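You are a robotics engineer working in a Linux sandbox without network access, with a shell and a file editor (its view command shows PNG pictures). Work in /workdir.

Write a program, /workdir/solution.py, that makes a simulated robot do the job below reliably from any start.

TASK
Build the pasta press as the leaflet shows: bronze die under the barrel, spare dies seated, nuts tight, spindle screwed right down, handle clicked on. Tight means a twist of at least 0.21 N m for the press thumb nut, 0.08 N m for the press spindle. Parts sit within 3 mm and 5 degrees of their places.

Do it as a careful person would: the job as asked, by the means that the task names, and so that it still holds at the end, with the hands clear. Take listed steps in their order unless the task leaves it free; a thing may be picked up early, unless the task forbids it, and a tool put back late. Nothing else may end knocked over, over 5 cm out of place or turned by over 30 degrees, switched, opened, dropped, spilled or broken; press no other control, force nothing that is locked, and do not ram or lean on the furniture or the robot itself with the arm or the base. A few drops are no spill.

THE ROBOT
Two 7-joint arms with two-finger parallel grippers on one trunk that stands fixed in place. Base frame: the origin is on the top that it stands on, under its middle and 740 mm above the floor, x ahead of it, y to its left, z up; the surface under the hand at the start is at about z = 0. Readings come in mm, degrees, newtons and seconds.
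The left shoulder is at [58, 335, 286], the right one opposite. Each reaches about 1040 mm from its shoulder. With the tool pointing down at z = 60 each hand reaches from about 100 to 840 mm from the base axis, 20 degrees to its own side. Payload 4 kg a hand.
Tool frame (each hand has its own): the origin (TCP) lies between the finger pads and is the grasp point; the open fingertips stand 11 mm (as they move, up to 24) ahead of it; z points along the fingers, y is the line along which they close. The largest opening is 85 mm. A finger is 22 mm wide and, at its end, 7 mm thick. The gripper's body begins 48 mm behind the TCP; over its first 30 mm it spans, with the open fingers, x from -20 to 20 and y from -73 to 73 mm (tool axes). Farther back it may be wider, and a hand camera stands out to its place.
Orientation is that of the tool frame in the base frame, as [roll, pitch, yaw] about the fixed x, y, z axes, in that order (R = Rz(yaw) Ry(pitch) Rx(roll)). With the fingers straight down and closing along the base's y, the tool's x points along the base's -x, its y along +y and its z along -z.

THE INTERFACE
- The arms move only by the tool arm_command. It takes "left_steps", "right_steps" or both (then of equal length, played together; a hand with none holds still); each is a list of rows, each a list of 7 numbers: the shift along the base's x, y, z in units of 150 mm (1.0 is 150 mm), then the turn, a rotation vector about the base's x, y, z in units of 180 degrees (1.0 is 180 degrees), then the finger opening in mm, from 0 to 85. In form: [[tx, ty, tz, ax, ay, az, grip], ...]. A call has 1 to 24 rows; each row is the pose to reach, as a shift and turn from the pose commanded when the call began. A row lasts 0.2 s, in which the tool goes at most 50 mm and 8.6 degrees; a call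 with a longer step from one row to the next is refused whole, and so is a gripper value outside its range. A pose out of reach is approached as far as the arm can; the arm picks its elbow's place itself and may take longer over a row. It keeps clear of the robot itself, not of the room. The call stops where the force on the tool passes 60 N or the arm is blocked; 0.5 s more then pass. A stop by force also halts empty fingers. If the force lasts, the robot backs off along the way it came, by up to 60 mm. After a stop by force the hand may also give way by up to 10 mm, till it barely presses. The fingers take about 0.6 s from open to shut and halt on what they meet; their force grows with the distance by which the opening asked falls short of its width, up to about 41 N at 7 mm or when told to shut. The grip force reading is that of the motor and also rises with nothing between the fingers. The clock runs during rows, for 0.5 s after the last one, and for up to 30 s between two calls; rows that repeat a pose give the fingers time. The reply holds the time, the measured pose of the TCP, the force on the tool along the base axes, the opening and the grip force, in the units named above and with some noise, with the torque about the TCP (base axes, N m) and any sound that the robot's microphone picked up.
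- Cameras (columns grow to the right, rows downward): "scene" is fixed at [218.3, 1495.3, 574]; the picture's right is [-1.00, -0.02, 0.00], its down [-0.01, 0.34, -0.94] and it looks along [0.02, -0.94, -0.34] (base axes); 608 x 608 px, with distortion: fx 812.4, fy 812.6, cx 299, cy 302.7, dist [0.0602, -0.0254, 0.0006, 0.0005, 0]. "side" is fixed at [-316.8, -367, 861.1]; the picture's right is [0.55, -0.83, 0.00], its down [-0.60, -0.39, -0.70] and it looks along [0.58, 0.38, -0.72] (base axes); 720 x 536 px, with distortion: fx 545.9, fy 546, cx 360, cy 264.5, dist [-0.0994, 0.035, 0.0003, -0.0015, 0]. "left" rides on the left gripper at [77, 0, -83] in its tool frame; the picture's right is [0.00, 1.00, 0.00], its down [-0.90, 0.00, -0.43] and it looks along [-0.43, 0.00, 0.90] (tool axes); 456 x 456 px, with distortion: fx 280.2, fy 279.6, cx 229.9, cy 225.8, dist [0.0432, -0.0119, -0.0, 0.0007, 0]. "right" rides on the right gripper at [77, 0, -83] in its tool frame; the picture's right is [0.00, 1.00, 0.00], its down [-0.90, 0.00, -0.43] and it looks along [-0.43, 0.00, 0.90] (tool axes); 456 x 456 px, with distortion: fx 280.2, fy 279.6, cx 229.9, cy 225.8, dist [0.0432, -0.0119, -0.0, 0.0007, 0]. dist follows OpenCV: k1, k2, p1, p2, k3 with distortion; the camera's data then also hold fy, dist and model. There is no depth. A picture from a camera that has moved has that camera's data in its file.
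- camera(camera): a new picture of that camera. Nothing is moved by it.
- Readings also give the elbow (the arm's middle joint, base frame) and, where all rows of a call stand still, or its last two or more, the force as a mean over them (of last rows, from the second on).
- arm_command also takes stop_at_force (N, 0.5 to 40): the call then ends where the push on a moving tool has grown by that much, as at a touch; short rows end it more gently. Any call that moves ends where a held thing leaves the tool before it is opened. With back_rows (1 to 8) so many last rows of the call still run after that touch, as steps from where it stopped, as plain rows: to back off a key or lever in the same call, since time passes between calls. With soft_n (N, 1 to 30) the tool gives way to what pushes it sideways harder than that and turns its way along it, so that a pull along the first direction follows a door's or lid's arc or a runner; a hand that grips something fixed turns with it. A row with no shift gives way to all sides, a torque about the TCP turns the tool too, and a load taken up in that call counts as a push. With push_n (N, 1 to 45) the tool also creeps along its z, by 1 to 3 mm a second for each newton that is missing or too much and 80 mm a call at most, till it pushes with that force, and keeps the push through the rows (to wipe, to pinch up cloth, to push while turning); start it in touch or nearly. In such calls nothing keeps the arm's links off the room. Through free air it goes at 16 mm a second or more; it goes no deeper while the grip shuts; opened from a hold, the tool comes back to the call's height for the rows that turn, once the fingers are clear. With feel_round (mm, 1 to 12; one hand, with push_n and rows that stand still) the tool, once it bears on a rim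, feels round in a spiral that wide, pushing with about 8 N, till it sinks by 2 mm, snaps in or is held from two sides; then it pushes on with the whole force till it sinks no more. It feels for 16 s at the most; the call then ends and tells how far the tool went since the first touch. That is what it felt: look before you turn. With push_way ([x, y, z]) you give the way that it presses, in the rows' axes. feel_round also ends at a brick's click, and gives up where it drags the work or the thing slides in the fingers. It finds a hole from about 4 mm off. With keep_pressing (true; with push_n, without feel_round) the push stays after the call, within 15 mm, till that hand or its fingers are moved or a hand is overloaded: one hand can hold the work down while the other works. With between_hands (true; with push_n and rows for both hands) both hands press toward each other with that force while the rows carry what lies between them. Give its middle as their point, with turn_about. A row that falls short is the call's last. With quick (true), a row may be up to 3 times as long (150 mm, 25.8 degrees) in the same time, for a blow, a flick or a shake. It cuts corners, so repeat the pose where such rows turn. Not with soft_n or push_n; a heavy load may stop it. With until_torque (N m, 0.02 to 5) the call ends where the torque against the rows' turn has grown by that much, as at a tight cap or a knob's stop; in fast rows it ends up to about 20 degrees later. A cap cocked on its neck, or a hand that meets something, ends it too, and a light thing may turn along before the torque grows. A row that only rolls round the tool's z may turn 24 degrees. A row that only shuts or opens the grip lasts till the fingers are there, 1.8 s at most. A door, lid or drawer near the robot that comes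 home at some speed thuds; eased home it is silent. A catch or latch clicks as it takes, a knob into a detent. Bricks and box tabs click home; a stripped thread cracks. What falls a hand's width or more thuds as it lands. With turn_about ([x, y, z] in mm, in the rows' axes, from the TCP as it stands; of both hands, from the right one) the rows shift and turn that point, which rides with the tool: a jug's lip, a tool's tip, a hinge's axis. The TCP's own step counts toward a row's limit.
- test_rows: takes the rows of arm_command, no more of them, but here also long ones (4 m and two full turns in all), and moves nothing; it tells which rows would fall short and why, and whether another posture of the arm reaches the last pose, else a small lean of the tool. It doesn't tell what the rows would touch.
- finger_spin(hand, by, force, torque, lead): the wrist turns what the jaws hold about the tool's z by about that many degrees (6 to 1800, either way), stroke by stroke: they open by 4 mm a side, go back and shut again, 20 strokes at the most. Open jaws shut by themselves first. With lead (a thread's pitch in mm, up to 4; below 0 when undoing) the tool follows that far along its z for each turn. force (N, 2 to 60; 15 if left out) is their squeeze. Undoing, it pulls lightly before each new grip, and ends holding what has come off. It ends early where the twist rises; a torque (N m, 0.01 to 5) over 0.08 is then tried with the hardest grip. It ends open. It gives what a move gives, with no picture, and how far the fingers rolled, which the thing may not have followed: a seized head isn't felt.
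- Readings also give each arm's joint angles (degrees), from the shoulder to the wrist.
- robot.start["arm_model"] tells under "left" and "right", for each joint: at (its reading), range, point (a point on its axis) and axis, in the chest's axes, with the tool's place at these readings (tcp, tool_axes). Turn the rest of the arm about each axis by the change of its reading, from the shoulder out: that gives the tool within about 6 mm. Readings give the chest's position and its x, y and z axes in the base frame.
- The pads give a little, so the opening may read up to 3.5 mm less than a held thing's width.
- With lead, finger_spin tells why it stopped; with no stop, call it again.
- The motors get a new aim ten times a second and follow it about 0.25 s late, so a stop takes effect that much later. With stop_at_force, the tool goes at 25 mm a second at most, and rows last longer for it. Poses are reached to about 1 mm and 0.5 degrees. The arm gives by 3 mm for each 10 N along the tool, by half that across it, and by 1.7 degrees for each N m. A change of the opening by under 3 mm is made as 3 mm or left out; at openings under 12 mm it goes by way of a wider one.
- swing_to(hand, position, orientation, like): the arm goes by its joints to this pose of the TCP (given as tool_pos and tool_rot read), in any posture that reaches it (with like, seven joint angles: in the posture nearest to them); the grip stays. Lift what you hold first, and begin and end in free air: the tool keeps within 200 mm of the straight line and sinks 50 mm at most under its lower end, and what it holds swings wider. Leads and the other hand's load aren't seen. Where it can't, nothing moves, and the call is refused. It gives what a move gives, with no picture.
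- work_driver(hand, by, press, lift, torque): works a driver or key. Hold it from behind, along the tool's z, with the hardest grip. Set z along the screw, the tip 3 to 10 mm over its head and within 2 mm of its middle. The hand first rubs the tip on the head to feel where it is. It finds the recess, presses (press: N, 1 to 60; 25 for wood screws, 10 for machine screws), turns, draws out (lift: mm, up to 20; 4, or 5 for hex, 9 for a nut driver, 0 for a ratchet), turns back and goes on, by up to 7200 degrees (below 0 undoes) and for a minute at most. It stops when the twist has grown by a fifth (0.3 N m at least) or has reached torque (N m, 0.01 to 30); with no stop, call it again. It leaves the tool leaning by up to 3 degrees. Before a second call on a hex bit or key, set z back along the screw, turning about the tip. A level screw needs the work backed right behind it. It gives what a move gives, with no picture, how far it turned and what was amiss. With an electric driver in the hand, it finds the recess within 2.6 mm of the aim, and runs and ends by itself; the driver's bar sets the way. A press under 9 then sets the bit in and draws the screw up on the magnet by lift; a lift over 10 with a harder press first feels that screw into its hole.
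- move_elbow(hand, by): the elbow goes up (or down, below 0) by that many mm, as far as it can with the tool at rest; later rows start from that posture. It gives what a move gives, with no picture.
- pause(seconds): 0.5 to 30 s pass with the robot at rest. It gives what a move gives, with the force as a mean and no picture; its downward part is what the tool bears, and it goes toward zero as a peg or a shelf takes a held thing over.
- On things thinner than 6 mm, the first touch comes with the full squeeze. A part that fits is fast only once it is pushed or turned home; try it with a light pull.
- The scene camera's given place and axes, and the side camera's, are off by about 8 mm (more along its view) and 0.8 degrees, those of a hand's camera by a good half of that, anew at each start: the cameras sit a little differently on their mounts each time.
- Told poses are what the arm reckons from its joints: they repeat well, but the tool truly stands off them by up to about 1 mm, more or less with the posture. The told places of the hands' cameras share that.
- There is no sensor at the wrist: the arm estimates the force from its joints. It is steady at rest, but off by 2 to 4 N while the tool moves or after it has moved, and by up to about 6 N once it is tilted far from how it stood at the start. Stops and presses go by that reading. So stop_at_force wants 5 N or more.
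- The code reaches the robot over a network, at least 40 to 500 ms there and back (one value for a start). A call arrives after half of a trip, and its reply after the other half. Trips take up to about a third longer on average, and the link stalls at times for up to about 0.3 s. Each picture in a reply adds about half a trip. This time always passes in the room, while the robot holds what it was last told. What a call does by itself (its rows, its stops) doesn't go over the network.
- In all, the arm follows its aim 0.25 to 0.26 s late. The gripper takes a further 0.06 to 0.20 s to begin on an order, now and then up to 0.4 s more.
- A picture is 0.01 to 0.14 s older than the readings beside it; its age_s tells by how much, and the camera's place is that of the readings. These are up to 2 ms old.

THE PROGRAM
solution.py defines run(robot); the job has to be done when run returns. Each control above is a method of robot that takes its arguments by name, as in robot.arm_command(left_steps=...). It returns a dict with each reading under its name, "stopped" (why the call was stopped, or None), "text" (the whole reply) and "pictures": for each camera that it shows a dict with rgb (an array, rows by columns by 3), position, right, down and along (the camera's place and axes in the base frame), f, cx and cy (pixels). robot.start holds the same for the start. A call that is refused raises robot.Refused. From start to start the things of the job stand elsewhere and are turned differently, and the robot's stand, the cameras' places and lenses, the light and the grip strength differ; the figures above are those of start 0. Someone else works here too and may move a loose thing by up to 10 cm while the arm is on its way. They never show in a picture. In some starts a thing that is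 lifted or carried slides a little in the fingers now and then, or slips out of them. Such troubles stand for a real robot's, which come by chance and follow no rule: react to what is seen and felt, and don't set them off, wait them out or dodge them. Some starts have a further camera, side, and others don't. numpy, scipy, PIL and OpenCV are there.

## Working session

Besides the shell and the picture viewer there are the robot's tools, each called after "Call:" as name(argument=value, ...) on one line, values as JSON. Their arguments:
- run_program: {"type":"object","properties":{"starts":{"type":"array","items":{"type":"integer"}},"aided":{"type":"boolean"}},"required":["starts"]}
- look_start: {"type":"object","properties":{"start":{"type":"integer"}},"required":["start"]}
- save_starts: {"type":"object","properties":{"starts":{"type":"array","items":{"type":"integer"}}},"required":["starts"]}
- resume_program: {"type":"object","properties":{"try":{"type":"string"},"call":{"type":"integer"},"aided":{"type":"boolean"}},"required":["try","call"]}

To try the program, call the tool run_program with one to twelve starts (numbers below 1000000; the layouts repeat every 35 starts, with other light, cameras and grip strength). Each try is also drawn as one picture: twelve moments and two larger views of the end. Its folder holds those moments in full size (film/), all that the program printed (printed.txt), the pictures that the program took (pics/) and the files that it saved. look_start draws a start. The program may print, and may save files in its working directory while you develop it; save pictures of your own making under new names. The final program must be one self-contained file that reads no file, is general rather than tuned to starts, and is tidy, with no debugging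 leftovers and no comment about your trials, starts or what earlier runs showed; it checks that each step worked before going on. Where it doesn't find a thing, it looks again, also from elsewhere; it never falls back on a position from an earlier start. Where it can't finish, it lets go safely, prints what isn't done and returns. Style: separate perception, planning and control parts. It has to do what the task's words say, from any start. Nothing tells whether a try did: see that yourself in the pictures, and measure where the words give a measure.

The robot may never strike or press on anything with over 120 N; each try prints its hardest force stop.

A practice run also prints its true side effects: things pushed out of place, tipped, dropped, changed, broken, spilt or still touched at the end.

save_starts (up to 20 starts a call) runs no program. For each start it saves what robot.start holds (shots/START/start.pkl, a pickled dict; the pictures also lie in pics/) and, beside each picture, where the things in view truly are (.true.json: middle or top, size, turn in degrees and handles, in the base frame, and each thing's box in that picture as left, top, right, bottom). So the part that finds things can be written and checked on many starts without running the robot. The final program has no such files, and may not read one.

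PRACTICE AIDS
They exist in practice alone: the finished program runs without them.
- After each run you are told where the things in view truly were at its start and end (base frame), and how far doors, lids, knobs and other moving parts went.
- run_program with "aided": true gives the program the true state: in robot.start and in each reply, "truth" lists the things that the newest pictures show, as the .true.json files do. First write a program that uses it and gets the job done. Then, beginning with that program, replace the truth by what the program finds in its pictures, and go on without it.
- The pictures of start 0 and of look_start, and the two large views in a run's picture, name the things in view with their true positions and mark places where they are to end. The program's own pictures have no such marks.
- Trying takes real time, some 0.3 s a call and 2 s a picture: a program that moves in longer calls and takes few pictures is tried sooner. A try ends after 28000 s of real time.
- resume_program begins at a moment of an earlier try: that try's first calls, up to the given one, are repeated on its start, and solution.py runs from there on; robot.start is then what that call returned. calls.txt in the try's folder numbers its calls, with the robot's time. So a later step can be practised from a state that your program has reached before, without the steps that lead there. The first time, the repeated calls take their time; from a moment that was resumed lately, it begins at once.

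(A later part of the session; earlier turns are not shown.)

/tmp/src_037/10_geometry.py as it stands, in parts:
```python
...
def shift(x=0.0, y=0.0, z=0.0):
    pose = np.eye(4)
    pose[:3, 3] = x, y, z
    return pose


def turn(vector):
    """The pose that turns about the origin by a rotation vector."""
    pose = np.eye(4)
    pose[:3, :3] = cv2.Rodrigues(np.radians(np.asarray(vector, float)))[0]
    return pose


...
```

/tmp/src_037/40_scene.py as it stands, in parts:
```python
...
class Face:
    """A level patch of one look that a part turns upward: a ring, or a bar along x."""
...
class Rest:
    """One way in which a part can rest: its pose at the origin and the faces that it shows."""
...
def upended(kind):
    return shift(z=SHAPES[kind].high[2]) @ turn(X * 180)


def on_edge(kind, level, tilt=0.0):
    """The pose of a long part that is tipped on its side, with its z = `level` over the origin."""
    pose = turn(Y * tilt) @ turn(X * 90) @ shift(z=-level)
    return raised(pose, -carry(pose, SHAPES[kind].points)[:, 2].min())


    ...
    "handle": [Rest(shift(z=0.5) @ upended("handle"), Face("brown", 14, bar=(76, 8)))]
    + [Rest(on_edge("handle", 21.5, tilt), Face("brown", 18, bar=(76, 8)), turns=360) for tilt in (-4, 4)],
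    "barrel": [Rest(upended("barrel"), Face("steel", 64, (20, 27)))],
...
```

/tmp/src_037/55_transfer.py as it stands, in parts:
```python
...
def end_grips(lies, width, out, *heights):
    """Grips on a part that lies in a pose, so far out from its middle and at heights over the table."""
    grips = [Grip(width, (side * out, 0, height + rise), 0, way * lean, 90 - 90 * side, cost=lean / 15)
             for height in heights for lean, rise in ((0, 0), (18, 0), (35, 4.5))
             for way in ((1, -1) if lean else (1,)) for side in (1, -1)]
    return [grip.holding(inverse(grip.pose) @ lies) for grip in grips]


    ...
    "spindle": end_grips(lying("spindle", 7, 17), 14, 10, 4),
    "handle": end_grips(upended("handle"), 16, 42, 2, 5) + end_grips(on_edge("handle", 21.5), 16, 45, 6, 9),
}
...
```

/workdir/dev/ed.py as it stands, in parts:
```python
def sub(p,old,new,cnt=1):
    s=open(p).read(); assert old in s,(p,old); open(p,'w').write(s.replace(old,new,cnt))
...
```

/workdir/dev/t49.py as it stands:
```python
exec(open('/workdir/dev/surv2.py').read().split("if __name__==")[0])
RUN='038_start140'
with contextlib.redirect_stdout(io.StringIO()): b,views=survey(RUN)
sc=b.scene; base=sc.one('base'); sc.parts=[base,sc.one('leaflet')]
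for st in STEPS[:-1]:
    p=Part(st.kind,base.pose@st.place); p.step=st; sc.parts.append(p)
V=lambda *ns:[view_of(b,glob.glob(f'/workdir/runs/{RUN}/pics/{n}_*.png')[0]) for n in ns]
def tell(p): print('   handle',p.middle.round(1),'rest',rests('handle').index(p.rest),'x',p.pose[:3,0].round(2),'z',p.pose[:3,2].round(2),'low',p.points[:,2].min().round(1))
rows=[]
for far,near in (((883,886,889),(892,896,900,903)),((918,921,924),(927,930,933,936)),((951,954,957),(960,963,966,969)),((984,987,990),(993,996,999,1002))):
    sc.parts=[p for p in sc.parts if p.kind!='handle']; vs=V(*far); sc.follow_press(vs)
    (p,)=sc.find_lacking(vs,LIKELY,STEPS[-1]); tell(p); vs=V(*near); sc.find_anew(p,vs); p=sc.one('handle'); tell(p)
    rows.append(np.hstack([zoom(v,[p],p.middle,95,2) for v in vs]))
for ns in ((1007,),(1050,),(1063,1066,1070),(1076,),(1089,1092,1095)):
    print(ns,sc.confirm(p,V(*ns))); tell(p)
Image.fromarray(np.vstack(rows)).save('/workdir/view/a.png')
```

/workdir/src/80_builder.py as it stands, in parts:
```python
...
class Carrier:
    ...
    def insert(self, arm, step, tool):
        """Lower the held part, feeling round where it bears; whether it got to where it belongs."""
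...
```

View /workdir/view/a.png

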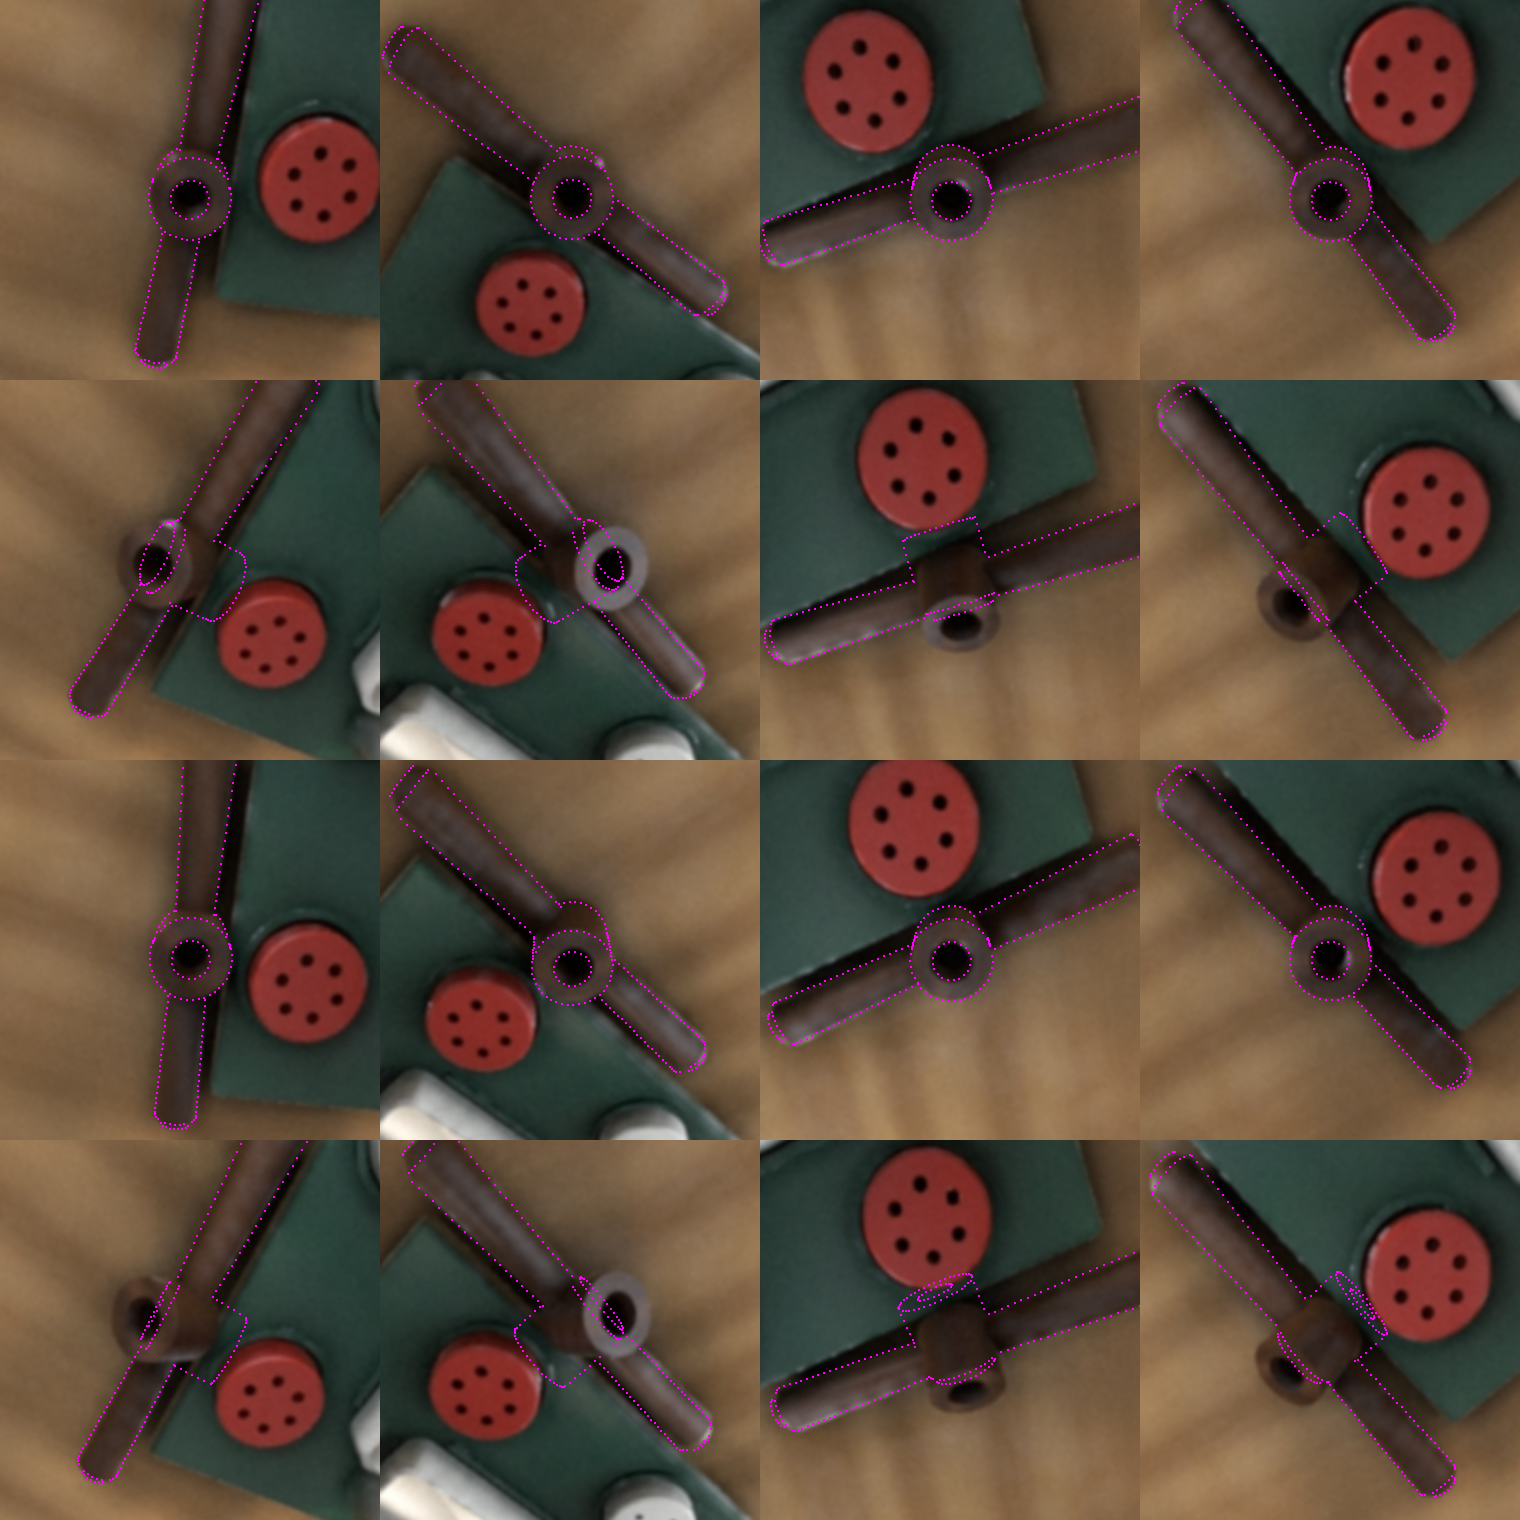

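```bash
cd /workdir; cat src/10_geometry.py | head -150; cat src/30_camera.py | sed -n 130,254p; cat dev/surv2.py
```

```text
"""Builds the pasta press with a two-armed robot, in the order of the leaflet.

Perception fits models of the kit's parts to the pictures of the hand cameras.  Planning chooses
the arm, the grip and a clear way for each transfer.  Control moves the arms, checks each step by
sight, touch and sound, and looks again where a part has been moved or lost.
"""

import copy
import functools
import itertools
import warnings

import cv2
import numpy as np
from scipy import ndimage, spatial
from scipy.spatial.transform import Rotation


# ======================================================================================
# Geometry.  Lengths are in mm, angles in degrees, poses are 4 x 4 matrices.
# ======================================================================================

X, Y, Z = np.eye(3)


def shift(x=0.0, y=0.0, z=0.0):
    pose = np.eye(4)
    pose[:3, 3] = x, y, z
    return pose


def turn(vector):
    """The pose that turns about the origin by a rotation vector."""
    pose = np.eye(4)
    pose[:3, :3] = cv2.Rodrigues(np.radians(np.asarray(vector, float)))[0]
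    return pose


def turn_of(pose):
    return Rotation.from_matrix(pose[:3, :3]).as_rotvec(degrees=True)


def planar(x, y, z=0.0, yaw=0.0):
    return shift(x, y, z) @ turn(Z * yaw)


def inverse(pose):
    return np.linalg.inv(pose)


def carry(pose, points):
    return np.asarray(points, float) @ pose[:3, :3].T + pose[:3, 3]


def moved(pose, offset):
    return shift(*offset) @ pose


def raised(pose, height):
    return shift(z=height) @ pose


def turned_about(pose, vector, point):
    return shift(*point) @ turn(vector) @ shift(*-np.asarray(point)) @ pose


def unit(vector):
    return vector / np.maximum(np.linalg.norm(vector, axis=-1, keepdims=True), 1e-9)


def wrap(angle):
    return (angle + 180.0) % 360.0 - 180.0


def heading(vector):
    return float(np.degrees(np.arctan2(vector[1], vector[0])))


def yaw_of(pose):
    return heading(pose[:3, 0])


def swing_between(start, end):
    """The shortest rotation vector that takes one direction into another."""
    axis = np.cross(start, end)
    return unit(axis) * np.degrees(np.arctan2(np.linalg.norm(axis), start @ end))


def distance(a, b):
    return float(np.linalg.norm(a[:3, 3] - b[:3, 3]))


def angle_between(a, b):
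    cosine = (np.sum(a[:3, :3] * b[:3, :3]) - 1) / 2
    return float(np.degrees(np.arccos(np.clip(cosine, -1, 1))))


def alike(a, b, length, angle):
    return distance(a, b) < length and angle_between(a, b) < angle


POINTING_DOWN = np.diag([1.0, -1.0, -1.0, 1.0])


def tool_pose(position, yaw, lean=0.0):
    """The tool pointing down with its camera toward `yaw`, leaning toward the camera's side."""
    return planar(*position, yaw) @ turn(Y * lean) @ POINTING_DOWN


class Solid:
    """A box, or a round solid whose radius grows along its z by `flare`, by half sizes and pose."""

    def __init__(self, round_, half, pose, flare=0.0):
        self.round = round_
        self.half = np.array(half, float)
        self.pose = pose
        self.flare = flare
        self.from_body = inverse(pose)

    def radius(self, z):
        return self.half[0] + self.flare * z

    def distance(self, points):
        """Signed distance of points, given in the body's frame."""
        local = carry(self.from_body, points)
        if self.round:
            over = np.stack([np.hypot(local[..., 0], local[..., 1]) - self.radius(local[..., 2]),
                             np.abs(local[..., 2]) - self.half[2]], axis=-1)
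        else:
            over = np.abs(local) - self.half
        return np.linalg.norm(np.maximum(over, 0), axis=-1) + np.minimum(over.max(axis=-1), 0)

    def hides(self, eye, points, grow):
        """Which points lie behind the solid, grown by so much, as seen from the eye."""
        eye = carry(self.from_body, eye)
        ray = carry(self.from_body, points) - eye
        ray[np.abs(ray) < 1e-9] = 1e-9
        half = self.half + grow
        one, other = (-half - eye) / ray, (half - eye) / ray
        enter, leave = np.minimum(one, other), np.maximum(one, other)
        if self.round:
            radius, widening = self.radius(eye[2]) + grow, self.flare * ray[:, 2]
            a = ray[:, 0] ** 2 + ray[:, 1] ** 2 - widening ** 2
            b = ray[:, :2] @ eye[:2] - widening * radius
            root = np.sqrt(np.maximum(b * b - a * (eye[:2] @ eye[:2] - radius ** 2), 0))
            enter[:, 0] = enter[:, 1] = np.where((a < 0) & (widening < 0), 0, (-b - root) / a)
            leave[:, 0] = leave[:, 1] = np.where((a < 0) & (widening > 0), 1, (-b + root) / a)
        return np.maximum(enter.max(axis=1), 0) < np.minimum(leave.min(axis=1), 1)

    def surface(self, spacing):
        across = np.cross(rays, tangents @ body.pose[:3, :3].T)
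        keep = (np.linalg.norm(across, axis=1) > 0.2) & ~body.hides(eye, points - 0.3 * rays, -0.1)
        across = unit(across) * np.linalg.norm(points - eye, axis=1)[:, None] / view.lens[0, 0]

        def covered(pixels):
            return body.hides(eye, points + pixels * across + 300 * rays)

        one, other = covered(0.5), covered(-0.5)
        outer = one != other
        keep &= outer | (covered(2.5) & covered(-2.5))
        keep &= view.shows(points, others)
        across[one] *= -1
        self.body, self.view = body, view
        self.local, self.outer = local[keep], outer[keep]
        points, across = points[keep], across[keep]
        along = view.project(points + 0.2 * tangents[keep] @ body.pose[:3, :3].T) - view.project(points)
        normals = unit(along[:, ::-1] * [1, -1])
        outward = np.sum(normals * (view.project(points + across) - view.project(points)), axis=1)
        self.normals = normals * np.where(outward < 0, -1, 1)[:, None]

    def __len__(self):
        return len(self.local)

    @property
    def pixels(self):
        return self.view.project(carry(self.body.pose, self.local))

    def match(self, reach, look=None):
        """Find the edge within so many pixels of each point: any, or the outline of a look."""
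        steps = np.arange(-reach - 1.5, reach + 1.51, 0.5)
        pixels = self.pixels
        samples = pixels[:, None] + steps[:, None] * self.normals[:, None]
        along = self.normals[:, None, ::-1] * [1, -1]
        beside = [samples + side * along for side in (-1, 0, 1)]
        if look:
            profile = 100 * np.mean([self.view.share(look, row) for row in beside], axis=0)
            slope = np.maximum(profile[:, :-2] - profile[:, 2:], 0) * self.outer[:, None]
            profile = profile[..., None]
        else:
            profile = np.mean([self.view.colours(row) for row in beside], axis=0)
            slope = np.linalg.norm(profile[:, 2:] - profile[:, :-2], axis=-1)
        steps = steps[2:-2]
        before, here, after = slope[:, :-2], slope[:, 1:-1], slope[:, 2:]
        merit = here * (here >= before) * (here > after) * np.exp(-0.5 * (steps / reach) ** 2)
        rows, best = np.arange(len(pixels)), merit.argmax(axis=1)
        before, here, after = before[rows, best], here[rows, best], after[rows, best]
        bend = np.maximum(2 * here - before - after, 1e-6)
        offsets = steps[best] + 0.25 * np.clip((after - before) / bend, -1, 1)
        self.targets = pixels + offsets[:, None] * self.normals
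        contrast = here / (profile[rows, best + 2].mean(axis=-1) + 25)
        self.weights = np.clip((contrast - 0.04) / 0.12, 0, 1) * (merit[rows, best] > 0)

    def misses(self):
        """How far each point lies from the edge that was found for it, in pixels."""
        return np.sum((self.targets - self.pixels) * self.normals, axis=1)

    def slopes(self):
        """The points, and how a shift of each moves it along its normal."""
        points = carry(self.body.pose, self.local)
        pixels = self.view.project(points)
        moves = [self.view.project(points + 0.1 * axis) - pixels for axis in np.eye(3)]
        return points, np.stack([np.sum(m * self.normals, axis=1) for m in moves], axis=1) * 10


def twist_pose(twist):
    return shift(*twist[:3]) @ turn(twist[3:])


def fit(freedoms, views, others=(), reaches=(4, 3, 2, 1.5), mounts=(), look=None):
    """Move bodies, and camera mounts if given, till their contours lie on the pictures' edges.

    `freedoms` maps each body to the rows (shift, turn about its middle) along which it may
    move; a row's length is how far it may be expected to.  Returns the last contours.
    """
    starts = dict(zip(freedoms, np.cumsum([0] + [len(rows) for rows in freedoms.values()])))
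    count = sum(len(rows) for rows in freedoms.values())
    starts.update({mount: count + 6 * i for i, mount in enumerate(mounts)})
    count += 6 * len(mounts)
    mount_rows = np.diag([4.0, 4.0, 4.0, 0.5, 0.5, 0.5])
    total, contours = np.zeros(count), []
    for reach in reaches:
        contours = [Contour(body, view, [o for o in others if o is not body])
                    for body in freedoms for view in views]
        contours = [contour for contour in contours if len(contour)]
        for contour in contours:
            contour.match(reach, look)
        for _ in range(3):
            normal, right = np.eye(count), -total
            for contour in contours:
                body, view, misses = contour.body, contour.view, contour.misses()
                points, slopes = contour.slopes()
                rows = np.zeros((len(points), count))
                turning = np.radians(np.cross(points - body.middle, slopes))
                rows[:, starts[body]:starts[body] + len(freedoms[body])] = \
                    np.c_[slopes, turning] @ freedoms[body].T
                if view.mount in starts:
                    axes = view.pose[:3, :3]
                    turning = np.radians(np.cross(points - view.eye, slopes))
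                    rows[:, starts[view.mount]:starts[view.mount] + 6] = \
                        -np.c_[slopes @ axes, turning @ axes] @ mount_rows
                weights = contour.weights / (1 + (misses / (0.4 * reach)) ** 2) ** 2
                normal += (rows.T * weights) @ rows
                right = right + (rows.T * weights) @ misses
            step = np.linalg.solve(normal, right)
            total = total + step
            for body, rows in freedoms.items():
                twist = step[starts[body]:starts[body] + len(rows)] @ rows
                body.pose = moved(turned_about(body.pose, twist[3:], body.middle), twist[:3])
            for mount in mounts:
                twist = step[starts[mount]:starts[mount] + 6] @ mount_rows
                mount.correction = mount.correction @ twist_pose(twist)
    return contours


def agreement(contours):
    """The share of contour points that lie on a clear edge."""
    count = sum(len(contour) for contour in contours)
    hits = sum(np.sum(contour.weights * np.exp(-0.5 * (contour.misses() / 0.8) ** 2))
               for contour in contours)
    return float(hits / max(count, 20))


EVERY_WAY = np.diag([3.0, 3.0, 3.0, 4.0, 4.0, 4.0])
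ON_LEVEL = np.diag([5.0, 5.0, 0, 0, 0, 0])[:2]
ON_LEVEL_TURNING = np.diag([5.0, 5.0, 0, 0, 0, 5.0])[[0, 1, 5]]
# replay of the survey from the pics/ of a final-build run (joints by inverse kinematics)
exec(open('/workdir/dev/replay.py').read())
import json,io,contextlib
DEV.error=staticmethod(lambda p:''); DEV.snap=DEV.draw=staticmethod(lambda *a:None)
def pics_of(run):
    return sorted([f for f in glob.glob(f'/workdir/runs/{run}/pics/*.png') if '/000_' not in f],key=lambda f:int(f.split('/')[-1].split('_')[0]))
def view_of(b,f):
    arm=getattr(b.crew,f[:-4].split('_')[-1]); P=json.load(open(f[:-4]+'.json')); P['rgb']=np.array(Image.open(f).convert('RGB'))
    tool=View(P,arm.mount,[]).told@inverse(arm.camera); fk=b.crew.link.robot
    for tw in TWISTS:
        j=arm.kinematics.postures([tool],tw)[0]
        if not np.isnan(j[0]): fk.set(arm.name,j); break
    o=b.crew.other(arm); side=1 if o.name=='left' else -1
    fk.set(o.name,o.kinematics.postures([shift(*o.kinematics.shoulder[:2])@planar(0,0,685,side*60)@shift(230)@tool_pose(-355*Z,0)])[0])
    b.crew.link.readings.update(fk.r); v=b.crew.view(arm,P); v.tool=tool; v.file=f; return v
def survey(run,small=False):
    s=int(run.split('start')[1]); b=Builder(Fake(s)); crew,sc=b.crew,b.scene; DEV.crew=crew
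    views=[crew.view(a,crew.link.robot.start['pictures'][a.name]) for a in crew.arms]+[view_of(b,f) for f in pics_of(run)[:16]]
    sc.find_walls(views[:10]); sc.find_large(views[:10]); L=sc.one('leaflet'); p0=L and L.pose
    sc.calibrate(views)
    if small: sc.find_small(sc.table(views))
    q=L and agreement(fit({L:0*ON_LEVEL},views,sc.parts,(2,)))
    print(run,'walls',sc.right_wall,sc.far_wall,L and (p0[:2,3].round(),round(yaw_of(p0),1),'->',L.pose[:2,3].round(),round(yaw_of(L.pose),1),'score %.2f q %.2f'%(L.score,q)),flush=True)
    return b,views
if __name__=='__main__':
    from multiprocessing import Pool
    def f(r): survey(r)
    with Pool(2,maxtasksperchild=1) as P: P.map(f,sys.argv[1:],1)
```

```bash
cd /workdir; ls runs | tail -5; ls runs/039*; head -5 runs/039*/calls.txt; tail -22 runs/039*/calls.txt | cut -c1-200; cat dev/build.py; ls dev | tr '\n' ' '
```

```text
038_start143
038_start144
038_start157
038_start167
039_start140
calls.txt
film
film.png
pics
printed.txt
solution.py
1 7.8 s swing_to
2 15.0 s swing_to
3 16.1 s pause
4 16.2 s camera
5 18.8 s swing_to
1044 2449.0 s pause
1045 2449.1 s camera
1046 2453.5 s swing_to
1047 2454.6 s pause
1048 2454.7 s camera
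1049 2459.3 s swing_to
1050 2460.3 s pause
1051 2460.4 s camera
1052 2464.3 s arm_command
1053 2470.4 s swing_to
1054 2471.5 s pause
1055 2471.6 s camera
1056 2472.6 s arm_command
1057 2475.8 s arm_command
1058 2476.6 s arm_command
1059 2477.3 s arm_command
1060 2478.1 s arm_command
1061 2478.9 s arm_command
1062 2480.7 s arm_command
1063 2481.9 s arm_command
1064 2482.0 s camera
1065 2482.1 s camera
"""build.py RUNFILE [STATEFILE] [NAME=VALUE...] -> dev build;  build.py final -> the final program"""
import glob,sys,base64,zlib,pickle
src=''.join(open(f).read() for f in sorted(glob.glob('/workdir/src/*.py')))
if sys.argv[1]=='final':
    src=''.join(l for l in src.splitlines(True) if not l.rstrip().endswith('# dev'))
else:
    src+='\n\n'+open('/workdir/dev/hooks.py').read()+'\nRESUME=None\nLAST=99\n'
    for a in sys.argv[2:]:
        if '=' in a: src+=a+'\n'
        else:
            raw=open(a,'rb').read(); S=pickle.loads(raw); print('resume at call',S['calls'],'step',S['step'])
            src+='RESUME=%r\n'%base64.b64encode(zlib.compress(raw))
    src+=open(sys.argv[1]).read()
open('/workdir/solution.py','w').write(src)
anew.py brief.sh build.py cal.pkl cal0.pkl cal0.py core.py dry.py dry2.py dry3.py ed.py ends.py fake.py find_n.py fuzz.py fuzz1.py holds.py hooks.py insp.pkl insp.py keep kin0.py kin1.py ks.txt lay2.py laymap.py layouts.py lib0.py lint.py logs.py meas0.py mkscenes.py mosaic.py ortho0.py ov.py pics.py plan_all.py raw1.py raws.py rect0.py replay.py run_a.py run_draw.py run_drop.py run_flip.py run_nut.py run_s.py run_survey.py run_touch.py scene0.pkl scene10.pkl scene2.pkl scene24.pkl scene3.pkl scene4.pkl scene5.pkl scene6.pkl scene7.pkl scenes.txt sheet.py snap surv.py surv2.py t1.py t10.py t11.py t12.py t13.py t14.py t15.py t16.py t17.py t18.py t19.py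 t2.py t20.py t21.py t22.py t23.py t24.py t25.py t26.py t27.py t28.py t29.py t3.py t30.py t31.py t32.py t33.py t34.py t35.py t36.py t37.py t38.py t39.py t4.py t40.py t41.py t42.py t43.py t44.py t45.py t46.py t47.py t48.py t49.py t5.py t6.py t7.py t8.py t9.py 
```

```bash
cd /workdir; cat dev/replay.py; for f in dev/devpart.py dev/dev*.py; do [ -f $f ] && echo "## $f" && cat $f; done; sed -n '868,925p' runs/038_start140/calls.txt | cut -c1-170
```

```text
exec(open('/workdir/dev/logs.py').read()); exec(open('/workdir/dev/fake.py').read())
import warnings; warnings.simplefilter('ignore')
import os; _cwd=os.getcwd(); os.chdir('/tmp'); exec(open('/workdir/dev/hooks.py').read()); os.chdir(_cwd); del print
_L={}
def logof(run):
    if run not in _L: _L[run]=pickle.load(open(f'/workdir/runs/{run}/log.pkl','rb'))
    return _L[run]
def at(run,n):
    """builder (with a fake robot), arm and view at picture n of a run"""
    L=logof(run); e=[x for x in L['log'] if x['n']==n][0] if n>0 else L['log'][n]
    S=pickle.load(open(sorted(glob.glob(f'/workdir/runs/{run}/state*.pkl'))[0],'rb')) if glob.glob(f'/workdir/runs/{run}/state*.pkl') else None
    f=Fake.__new__(Fake); f.start=dict(L['start']); f.r={**f.start,**e['readings']}; f.k={h:kin_of(f.start,h) for h in('left','right')}; f.log=[]
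    b=Builder(f); b.crew.link.readings.update(e['readings']); DEV.crew=b.crew; DEV.truth=e['truth']
    for k,pose,fitted,rest in e['parts']:
        p=Part(k,pose); p.step=None if fitted is None or fitted is False else STEPS[fitted]; p.rest=None if rest is None else rests(k)[min(rest,len(rests(k))-1)]; b.scene.parts.append(p)
    if S: b.scene.right_wall,b.scene.far_wall=S['walls']
    for a in b.crew.arms:
        a.aim=a.pose; a.opening=a.gap
        if S: a.mount.correction,a.mount.wood,a.home,a.camera=S[a.name]
    arm=getattr(b.crew,e['hand']); arm.mount.correction,arm.mount.wood=e['mount']; b.crew.working={arm}
    if e['held'] is not None: 
        h=arm.hold=Hold.__new__(Hold); h.part=b.scene.parts[e['held']]
        h.pose,h.error,h.quality=e['hold'] if isinstance(e['hold'],tuple) else (e['hold'],np.eye(4),.65)
    return b,arm,b.crew.view(arm,e['picture'])
def zoom(v,bodies,point,r=30,sc=6):
    im=overlay(v,bodies,sc,(255,0,255)); m=(im==(255,0,255)).all(-1); im[cv2.dilate(m.astype(np.uint8),np.ones((2,2)))>0]=(255,0,255)
    c=((v.project(point)+.5)*sc).astype(int); im=np.pad(im,((r*sc,r*sc),(r*sc,r*sc),(0,0)))
    return im[c[1]:c[1]+2*r*sc,c[0]:c[0]+2*r*sc]
868 1950.4 s pause
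869 1950.5 s camera
870 1957.2 s swing_to
871 1958.3 s pause
872 1958.4 s camera
873 1962.0 s swing_to
874 1963.1 s pause
875 1963.2 s camera
876 1994.0 s arm_command
877 2003.3 s swing_to
878 2004.4 s pause
879 2004.5 s camera
880 2005.4 s arm_command
881 2008.7 s arm_command
882 2009.8 s arm_command
883 2011.2 s arm_command
884 2014.8 s arm_command
885 2017.0 s arm_command
886 2017.8 s arm_command
887 2022.5 s swing_to
888 2023.6 s pause
889 2023.7 s camera
890 2028.2 s swing_to
891 2029.2 s pause
892 2029.3 s camera
893 2033.8 s swing_to
894 2034.9 s pause
895 2035.0 s camera
896 2066.4 s swing_to
897 2067.5 s pause
898 2067.6 s camera
899 2075.3 s swing_to
900 2076.4 s pause
901 2076.5 s camera
902 2083.2 s swing_to
903 2084.3 s pause
904 2084.4 s camera
905 2087.9 s swing_to
906 2089.0 s pause
907 2089.1 s camera
908 2119.5 s arm_command
909 2128.8 s swing_to
910 2129.8 s pause
911 2129.9 s camera
912 2130.8 s arm_command
913 2135.4 s arm_command
914 2136.8 s arm_command
915 2138.3 s arm_command
916 2141.8 s arm_command
917 2144.2 s arm_command
918 2145.0 s arm_command
919 2149.8 s swing_to
920 2150.9 s pause
921 2150.9 s camera
922 2155.4 s swing_to
923 2156.5 s pause
924 2156.6 s camera
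925 2161.1 s swing_to
```

```bash
cd /workdir; cat dev/hooks.py dev/run_a.py dev/run_draw.py dev/run_flip.py; cat dev/fake.py; cat runs/039_start140/solution.py | tail -30; sed -n '835,868p' runs/038_start140/calls.txt | tr '\n' ';'
```

```text
import pickle, time, traceback, os, base64, zlib
import builtins
_out=open('dev.txt','w')
def print(*a,**k):
    k['file']=_out; builtins.print(*a,**k); _out.flush()
class DEV:
    NAMES={'pasta press base':'base','catch dish':'dish','short press column':'short column','long press column':'long column','press barrel':'barrel','press piston':'piston','press bridge':'bridge','press thumb nut':'nut','press spindle':'spindle','press handle':'handle'}
    truth=[]; n=0; calls=0; log=[]; settles=[]; crew=None
    @staticmethod
    def snap(crew,arm,view):
        r=crew.link.readings; DEV.truth=r.get('truth') or []; DEV.n+=1
        if isinstance(DEV.truth,dict): DEV.truth=DEV.truth.get('things',[])
        DEV.log.append(dict(n=DEV.n,call=DEV.calls,hand=arm.name,picture=r['pictures'][arm.name],truth=DEV.truth,hold=(arm.hold.pose,arm.hold.error,arm.hold.quality) if arm.hold else None,held=crew.scene.parts.index(arm.part) if arm.part else None,
            readings={k:v for k,v in r.items() if k not in('pictures','text','truth','arm_model')},parts=DEV.parts(crew.scene),mount=(arm.mount.correction,arm.mount.wood)))
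    @staticmethod
    def parts(scene): return [(p.kind,p.pose,STEPS.index(p.step) if p.step else None,rests(p.kind).index(p.rest) if p.rest else None) for p in scene.parts]
    @staticmethod
    def error(part):
        T=[t for t in DEV.truth if DEV.NAMES.get(t['name'],t['name'])==part.kind]
        if not T: return ''
        t=min(T,key=lambda t:np.linalg.norm(part.middle-t['centre']))
        s='err'+str(np.round(part.middle-t['centre'],1))
        if part.kind in BARS+('base',): s+=' yaw%.1f'%(wrap(2*(yaw_of(part.pose)-t['yaw']))/2)
        if t['tilt']: s+=' tilt%s'%t['tilt']
        return s
    @staticmethod
    def draw(v,bodies,scale=2):
        im=cv2.resize(v.image.clip(0,255).astype(np.uint8),None,fx=scale,fy=scale,interpolation=cv2.INTER_CUBIC)
        bodies=list(bodies)+[p for p in DEV.crew.scene.all('base') if len(bodies)>1 and p not in bodies]
        for b in bodies:
            c=Contour(b,v,[o for o in bodies if o is not b])
            for p in c.pixels if len(c) else []:
                q=((p+.5)*scale-.5).round().astype(int); im[q[1]:q[1]+2,q[0]:q[0]+2]=(255,0,255)
        cv2.imwrite('ov%03d.jpg'%DEV.n,im[...,::-1])
    @staticmethod
    def start(robot,RESUME=None):
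        call=Link.call
        def counted(self,control,**a):
            try: r=call(self,control,**a)
            except Refusal as e:
                print('    REFUSED',control,e,{k:np.round(v,1).tolist() for k,v in a.items() if k in('like','position')},self.readings.get(a.get('hand','')+'_joint angles')); raise
            DEV.calls+=1
            if r.get('stopped') and ('stop_at_force' not in a or 'left the' in r['stopped']): print('    STOP',DEV.calls,control,r['stopped'][:120].replace('the commanded pose is now the measured one',''))
            for l in r['text'].split('\n'):
                if not l.startswith(('time_s','left_','right_','chest','stopped','truth')) and 'joints allow' not in l and not l.startswith(('fingers rolled','strokes')) and control!='camera' and l.strip(): print('    TEXT',l[:300])
            return r
        Link.call=counted
        if RESUME:
            S=pickle.loads(zlib.decompress(base64.b64decode(RESUME)))
            now=dict(robot.start); robot.start={**S['start'],**{k:v for k,v in now.items() if k!='pictures'}}
            for p in robot.start['pictures'].values(): p['rgb']=np.full((456,456,3),100,np.uint8)
        b=Builder(robot); DEV.crew=b.crew
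        if RESUME:
            DEV.calls,DEV.n=S['calls'],S['n']; b.scene.right_wall,b.scene.far_wall=S['walls']
            for k,pose,fitted,rest in S['parts']:
                p=Part(k,pose); p.step=None if fitted is None else STEPS[fitted]; p.rest=None if rest is None else rests(k)[rest]; b.scene.parts.append(p)
            for a in b.crew.arms: a.mount.correction,a.mount.wood,a.home,a.camera=S[a.name]
            b.crew.working={a for a in b.crew.arms if a.name in S['working']}
        return b,(S['step'] if RESUME else None)
    @staticmethod
    def save(b,step):
        st={k:v for k,v in b.crew.link.robot.start.items() if k not in('text','truth')}
        st['pictures']={h:{k:v for k,v in st['pictures'][h].items() if k!='rgb'} for h in('left','right')}
        S=dict(start=st,calls=DEV.calls,n=DEV.n,step=step,walls=(b.scene.right_wall,b.scene.far_wall),parts=DEV.parts(b.scene),working=[a.name for a in b.crew.working])
        for a in b.crew.arms: S[a.name]=(a.mount.correction,a.mount.wood,a.home,a.camera)
        pickle.dump(S,open('state%02d.pkl'%step,'wb'))
    @staticmethod
    def end(robot):
        builtins.print(''.join(open('dev.txt').readlines()[-1:])[:200])
        pickle.dump(dict(log=DEV.log,start=robot.start),open('log.pkl','wb'))
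def run(robot):
    b,first=DEV.start(robot,RESUME)
    try:
        try:
            if first is None: b.build()
            else:
                b.done=STEPS[:first]
                for i in range(first,min(LAST+1,len(STEPS))):
                    DEV.save(b,i); b.persist(STEPS[i]); b.done.append(STEPS[i])
        except Trouble as t: print('Stopped:',t)
        b.finish()
    except Exception: traceback.print_exc(file=_out); traceback.print_exc(file=__import__('sys').stdout)
    finally: DEV.end(robot)
def run(robot):
    b,first=DEV.start(robot,RESUME)
    try:
        for kind in ('nut','white die','short column','spindle','piston','bridge','handle'):
            try:
                print('DRAW',kind); old={p:p.middle for p in b.scene.loose(kind)}
                b.carrier.draw_out(kind); arm=list(b.crew.working)[0]
                v=b.crew.look(arm)
                for p in old: print('   ',(p.middle-old[p]).round(),DEV.error(p),round(p.pose[2,2],1))
            except Trouble as t: print('trouble',t); b.recover(STEPS[0])
        b.finish()
    except Exception: traceback.print_exc(file=_out); traceback.print_exc(file=__import__('sys').stdout)
    finally: DEV.end(robot)
def run(robot):
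    global laid_rest
    b,first=DEV.start(robot,RESUME); c=b.carrier; upright=laid_rest
    try:
        if first is None: b.scout.survey(); DEV.save(b,0)
        for kind in KINDS:
            step=[s for s in STEPS if s.kind==kind][0]
            print('FLIP',kind,b.crew.link.readings['time_s'],'call',DEV.calls)
            usual=GRIPS[kind]
            try:
                plan=c.plan(kind,usual,c.to_same_spot)
                if not plan:
                    plan=c.plan(kind,usual+SHIFTING_GRIPS[kind],c.to_free_spot); c.pick(*plan); c.put_down(plan[0])
                    plan=c.plan(kind,usual,c.to_same_spot)
                c.pick(*plan); part=plan[1]
                GRIPS[kind]=TURNING_GRIPS[kind]; laid_rest=lambda k:OVERTURNED[k][0]
                try: c.put_down(c.hand_over(plan[0]))
                finally: GRIPS[kind]=usual; laid_rest=upright
                print('  overturned; n',DEV.n,'call',DEV.calls)
                b.scout.inspect(part)
                plan=c.plan(kind,TURNING_GRIPS[kind],c.to_same_spot)
                if not plan: raise Trouble('no turning plan')
                c.pick(*plan); part=plan[1]; c.put_down(c.hand_over(plan[0]))
                print('  upright; n',DEV.n,'call',DEV.calls)
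                b.scout.inspect(part)
            except Trouble as t:
                print('TROUBLE',t)
                try: b.recover(step)
                except Trouble as t: print('TROUBLE again',t)
        b.finish()
    except Exception: traceback.print_exc(file=_out); traceback.print_exc(file=__import__('sys').stdout)
    finally: DEV.end(robot)
# a kinematic stand-in for the robot, for dry runs of planning code
class Fake:
    class Refused(Exception): pass
    def __init__(s,n):
        s.start=start_of(n); s.r=dict(s.start); s.r['text']=''; s.r['stopped']=None; s.k={h:kin_of(s.start,h) for h in('left','right')}; s.log=[]
    def set(s,h,j):
        T=s.k[h].forward(j)[0][0]
        s.r[h+'_tool_pos']=T[:3,3]; s.r[h+'_tool_rot']=Rotation.from_matrix(T[:3,:3]).as_euler('xyz',degrees=True); s.r[h+'_joint angles']=np.array(j)
    def swing_to(s,hand,position,orientation,like):
        s.log.append(('swing',hand,np.round(position),np.round(like))); s.set(hand,like); return dict(s.r)
    def camera(s,camera): return dict(s.r)
    def pause(s,seconds): return dict(s.r)
    def arm_command(s,left_steps=None,right_steps=None,**o):
        for h,rows in(('left',left_steps),('right',right_steps)):
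            if rows:
                T=pose_from_reading(s.r[h+'_tool_pos'],s.r[h+'_tool_rot'])
                P=[moved(turned_about(T,np.array(r[3:6])*180,T[:3,3]),np.array(r[:3])*150) for r in rows]
                path=s.k[h].follow(s.r[h+'_joint angles'],P)
                if path is None: print('FAKE: falls short',h)
                else: s.set(h,path[-1])
                s.r[h+'_finger_gap']=rows[-1][6]
        return dict(s.r)
def run(robot):
    s=robot.start
    print(s['text'][:900])
    r=robot.camera(camera='right')
    print([t for t in r.get('truth',[]) if 'handle' in t['name']])
    r=robot.camera(camera='scene')
    print([t for t in r.get('truth',[]) if 'handle' in t['name']])
    raise SystemExit('probe only')
835 1811.7 s pause;836 1811.8 s camera;837 1813.6 s swing_to;838 1820.8 s swing_to;839 1821.9 s pause;840 1822.0 s camera;841 1837.2 s swing_to;842 1838.3 s pause;843 1838.3 s camera;844 1869.6 s arm_command;845 1878.8 s swing_to;846 1879.9 s pause;847 1880.0 s camera;848 1880.9 s arm_command;849 1885.6 s arm_command;850 1887.1 s arm_command;851 1888.4 s arm_command;852 1892.0 s arm_command;853 1894.2 s arm_command;854 1895.0 s arm_command;855 1899.7 s swing_to;856 1900.8 s pause;857 1900.9 s camera;858 1905.4 s swing_to;859 1906.5 s pause;860 1906.6 s camera;861 1911.1 s swing_to;862 1912.2 s pause;863 1912.2 s camera;864 1942.9 s swing_to;865 1944.0 s pause;866 1944.0 s camera;867 1949.3 s swing_to;868 1950.4 s pause;
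```

```bash
cd /workdir; cat > /tmp/e1.py <<'EOF'
import sys; sys.path.insert(0,'/workdir/dev')
from ed import *
p='/workdir/src/40_scene.py'
sub(p,'''def on_edge(kind, level, tilt=0.0):
    """The pose of a long part that is tipped on its side, with its z = `level` over the origin."""
    pose = turn(Y * tilt) @ turn(X * 90) @ shift(z=-level)''','''def on_edge(kind, level, tilt=0.0, roll=90.0):
    """The pose of a long part that is rolled on its side, with its z = `level` over the origin."""
    pose = turn(Y * tilt) @ turn(X * roll) @ shift(z=-level)''')
sub(p,'''    + [Rest(on_edge("handle", 21.5, tilt), Face("brown", 18, bar=(76, 8)), turns=360) for tilt in (-4, 4)],''',
'''    + [Rest(on_edge("handle", 21.5, tilt, roll), Face("brown", 18, bar=(76, 8)), turns=360)
       for tilt, roll in ((-4, 90), (4, 90), (0, 135), (0, 45))],''')
p='/workdir/src/55_transfer.py'
sub(p,'''    "handle": end_grips(upended("handle"), 16, 42, 2, 5) + end_grips(on_edge("handle", 21.5), 16, 45, 6, 9),''',
'''    "handle": [grip for roll, low in ((180, 2), (150, 6), (120, 6), (90, 6)) for out in (43, 62)
               for grip in end_grips(on_edge("handle", 21.5, roll=roll), 16, out, low, low + 3)],''')
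EOF
python3 /tmp/e1.py; cat dev/logs.py | head -20; time python3 dev/t49.py
```

```text
exec(open('/workdir/dev/core.py').read())
from PIL import Image
from lay2 import truth
import glob
NAMES={'pasta press base':'base','catch dish':'dish','short press column':'short column','long press column':'long column','press barrel':'barrel','press piston':'piston','press bridge':'bridge','press thumb nut':'nut','press spindle':'spindle','press handle':'handle'}
def load(path):
    L=pickle.load(open(path+'/log.pkl','rb')); mounts={h:Mount(L['start']['pictures'][h]) for h in('left','right')}; views=[]
    def mk(h,pic,r,tag):
        o='left' if h=='right' else 'right'; P=lambda h:pose_from_reading(r[h+'_tool_pos'],r[h+'_tool_rot'])
        rob=[Body(hand(r[h+'_finger_gap']).fingers,P(h)),TRUNK,Body(hand(r[o+'_finger_gap']).whole,P(o))]+kin_of(L['start'],h).bodies(np.array(r[h+'_joint angles']))[:2]+kin_of(L['start'],o).bodies(np.array(r[o+'_joint angles']))
        v=View(pic,mounts[h],rob); v.tag=tag; v.side=h; v.r=r; views.append(v)
    for h in mounts: mk(h,L['start']['pictures'][h],L['start'],'start')
    for e in L['log']: mk(e['hand'],e['picture'],e['readings'],e['tag'])
    return views,mounts,L
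def true_parts(s):
    out=[]
    for t in truth(s):
        k=NAMES.get(t['name'],t['name']); sh=SHAPES[k]
        P=planar(*t['centre'],t['yaw'])
        if t['tilt']>20: P=P@turn(X*t['tilt'])
    q 0.55 3003    press [-0.9  1.4] -0.07 
    fitted handle 0.0 0 [0. 0.] -0.0  None
    found [('handle', array([355., 166.,  16.]), 0.39, '')] lacks []
   handle [354.7 165.6  15.5] rest 1 x [0.99 0.14 0.  ] z [ 0. -0. -1.] low 0.5
    anew [(1, 2, 10.5), (1, 2, 10.5), (1, 2, 10.5)] [355. 166.  17.] 
   handle [355.2 165.8  17.2] rest 1 x [0.99 0.13 0.  ] z [-0.    0.02 -1.  ] low 1.9
    q 0.5 3697    press [ 0.6 -0.1] -0.16 
    fitted handle 0.0 0 [0. 0.] -0.0  None
    found [('handle', array([336., 168.,  14.]), 0.28, '')] lacks []
   handle [336.4 168.2  14. ] rest 2 x [0.99 0.13 0.07] z [ 0.13 -0.99  0.  ] low 0.0
    anew [(2, 2, 6.5), (4, 2, 6.4), (1, 4, 5.6)] [337. 168.  16.] 
   handle [336.9 167.8  16. ] rest 2 x [0.99 0.12 0.07] z [ 0.12 -0.99 -0.04] low 1.6
    q 0.49 3755    press [ 0.  -0.2] -0.01 
    fitted handle 0.0 0 [0. 0.] 0.0  None
    found [('handle', array([338., 163.,  16.]), 0.42, '')] lacks []
   handle [338.3 163.3  15.5] rest 1 x [0.98 0.22 0.  ] z [ 0. -0. -1.] low 0.5
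    anew [(1, 0, 9.5), (1, 0, 9.5), (1, 2, 10.7)] [339. 163.  17.] 
   handle [338.5 163.2  17.1] rest 1 x [0.98 0.22 0.  ] z [-0.    0.02 -1.  ] low 2.0
    q 0.48 3642    press [-0.   0.2] -0.04 
    fitted handle 0.0 0 [0. 0.] 0.0  None
    found [('handle', array([337., 158.,  21.]), 0.41, '')] lacks []
   handle [336.8 157.5  21.3] rest 4 x [-0.98 -0.18 -0.08] z [-0.05  0.62 -0.78] low 1.6
    anew [(4, 1, 9.7), (4, 1, 9.8), (2, 2, 6.2)] [337. 158.  21.] 
   handle [337.  157.8  20.8] rest 4 x [-0.98 -0.17 -0.09] z [-0.03  0.62 -0.78] low 0.5
    confirm handle 0.59 0.35 [-0.1 -0.9  0. ] 
(1007,) True
   handle [336.9 156.9  20.8] rest 4 x [-0.98 -0.17 -0.09] z [-0.04  0.62 -0.78] low 0.5
    confirm handle 0.44 0.44 [1.2 0.3 0. ] 
(1050,) True
   handle [338.3 157.3  20.8] rest 4 x [-0.99 -0.15 -0.09] z [-0.02  0.62 -0.78] low 0.5
(1063, 1066, 1070) True
   handle [338.1 157.6  20.8] rest 4 x [-0.98 -0.2  -0.09] z [-0.06  0.62 -0.78] low 0.5
    confirm handle 0.37 0.44 [ 0.6 -1.5  0. ] 
(1076,) True
   handle [338.5 156.1  20.8] rest 4 x [-0.97 -0.22 -0.09] z [-0.07  0.62 -0.78] low 0.5
    confirm handle 0.25 0.71 [0.2 0.2 0. ] 
(1089, 1092, 1095) True
   handle [338.3 156.3  20.8] rest 4 x [-0.96 -0.26 -0.09] z [-0.09  0.61 -0.78] low 0.5
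real	4m45.876s
user	4m45.370s
sys	0m1.116s
```

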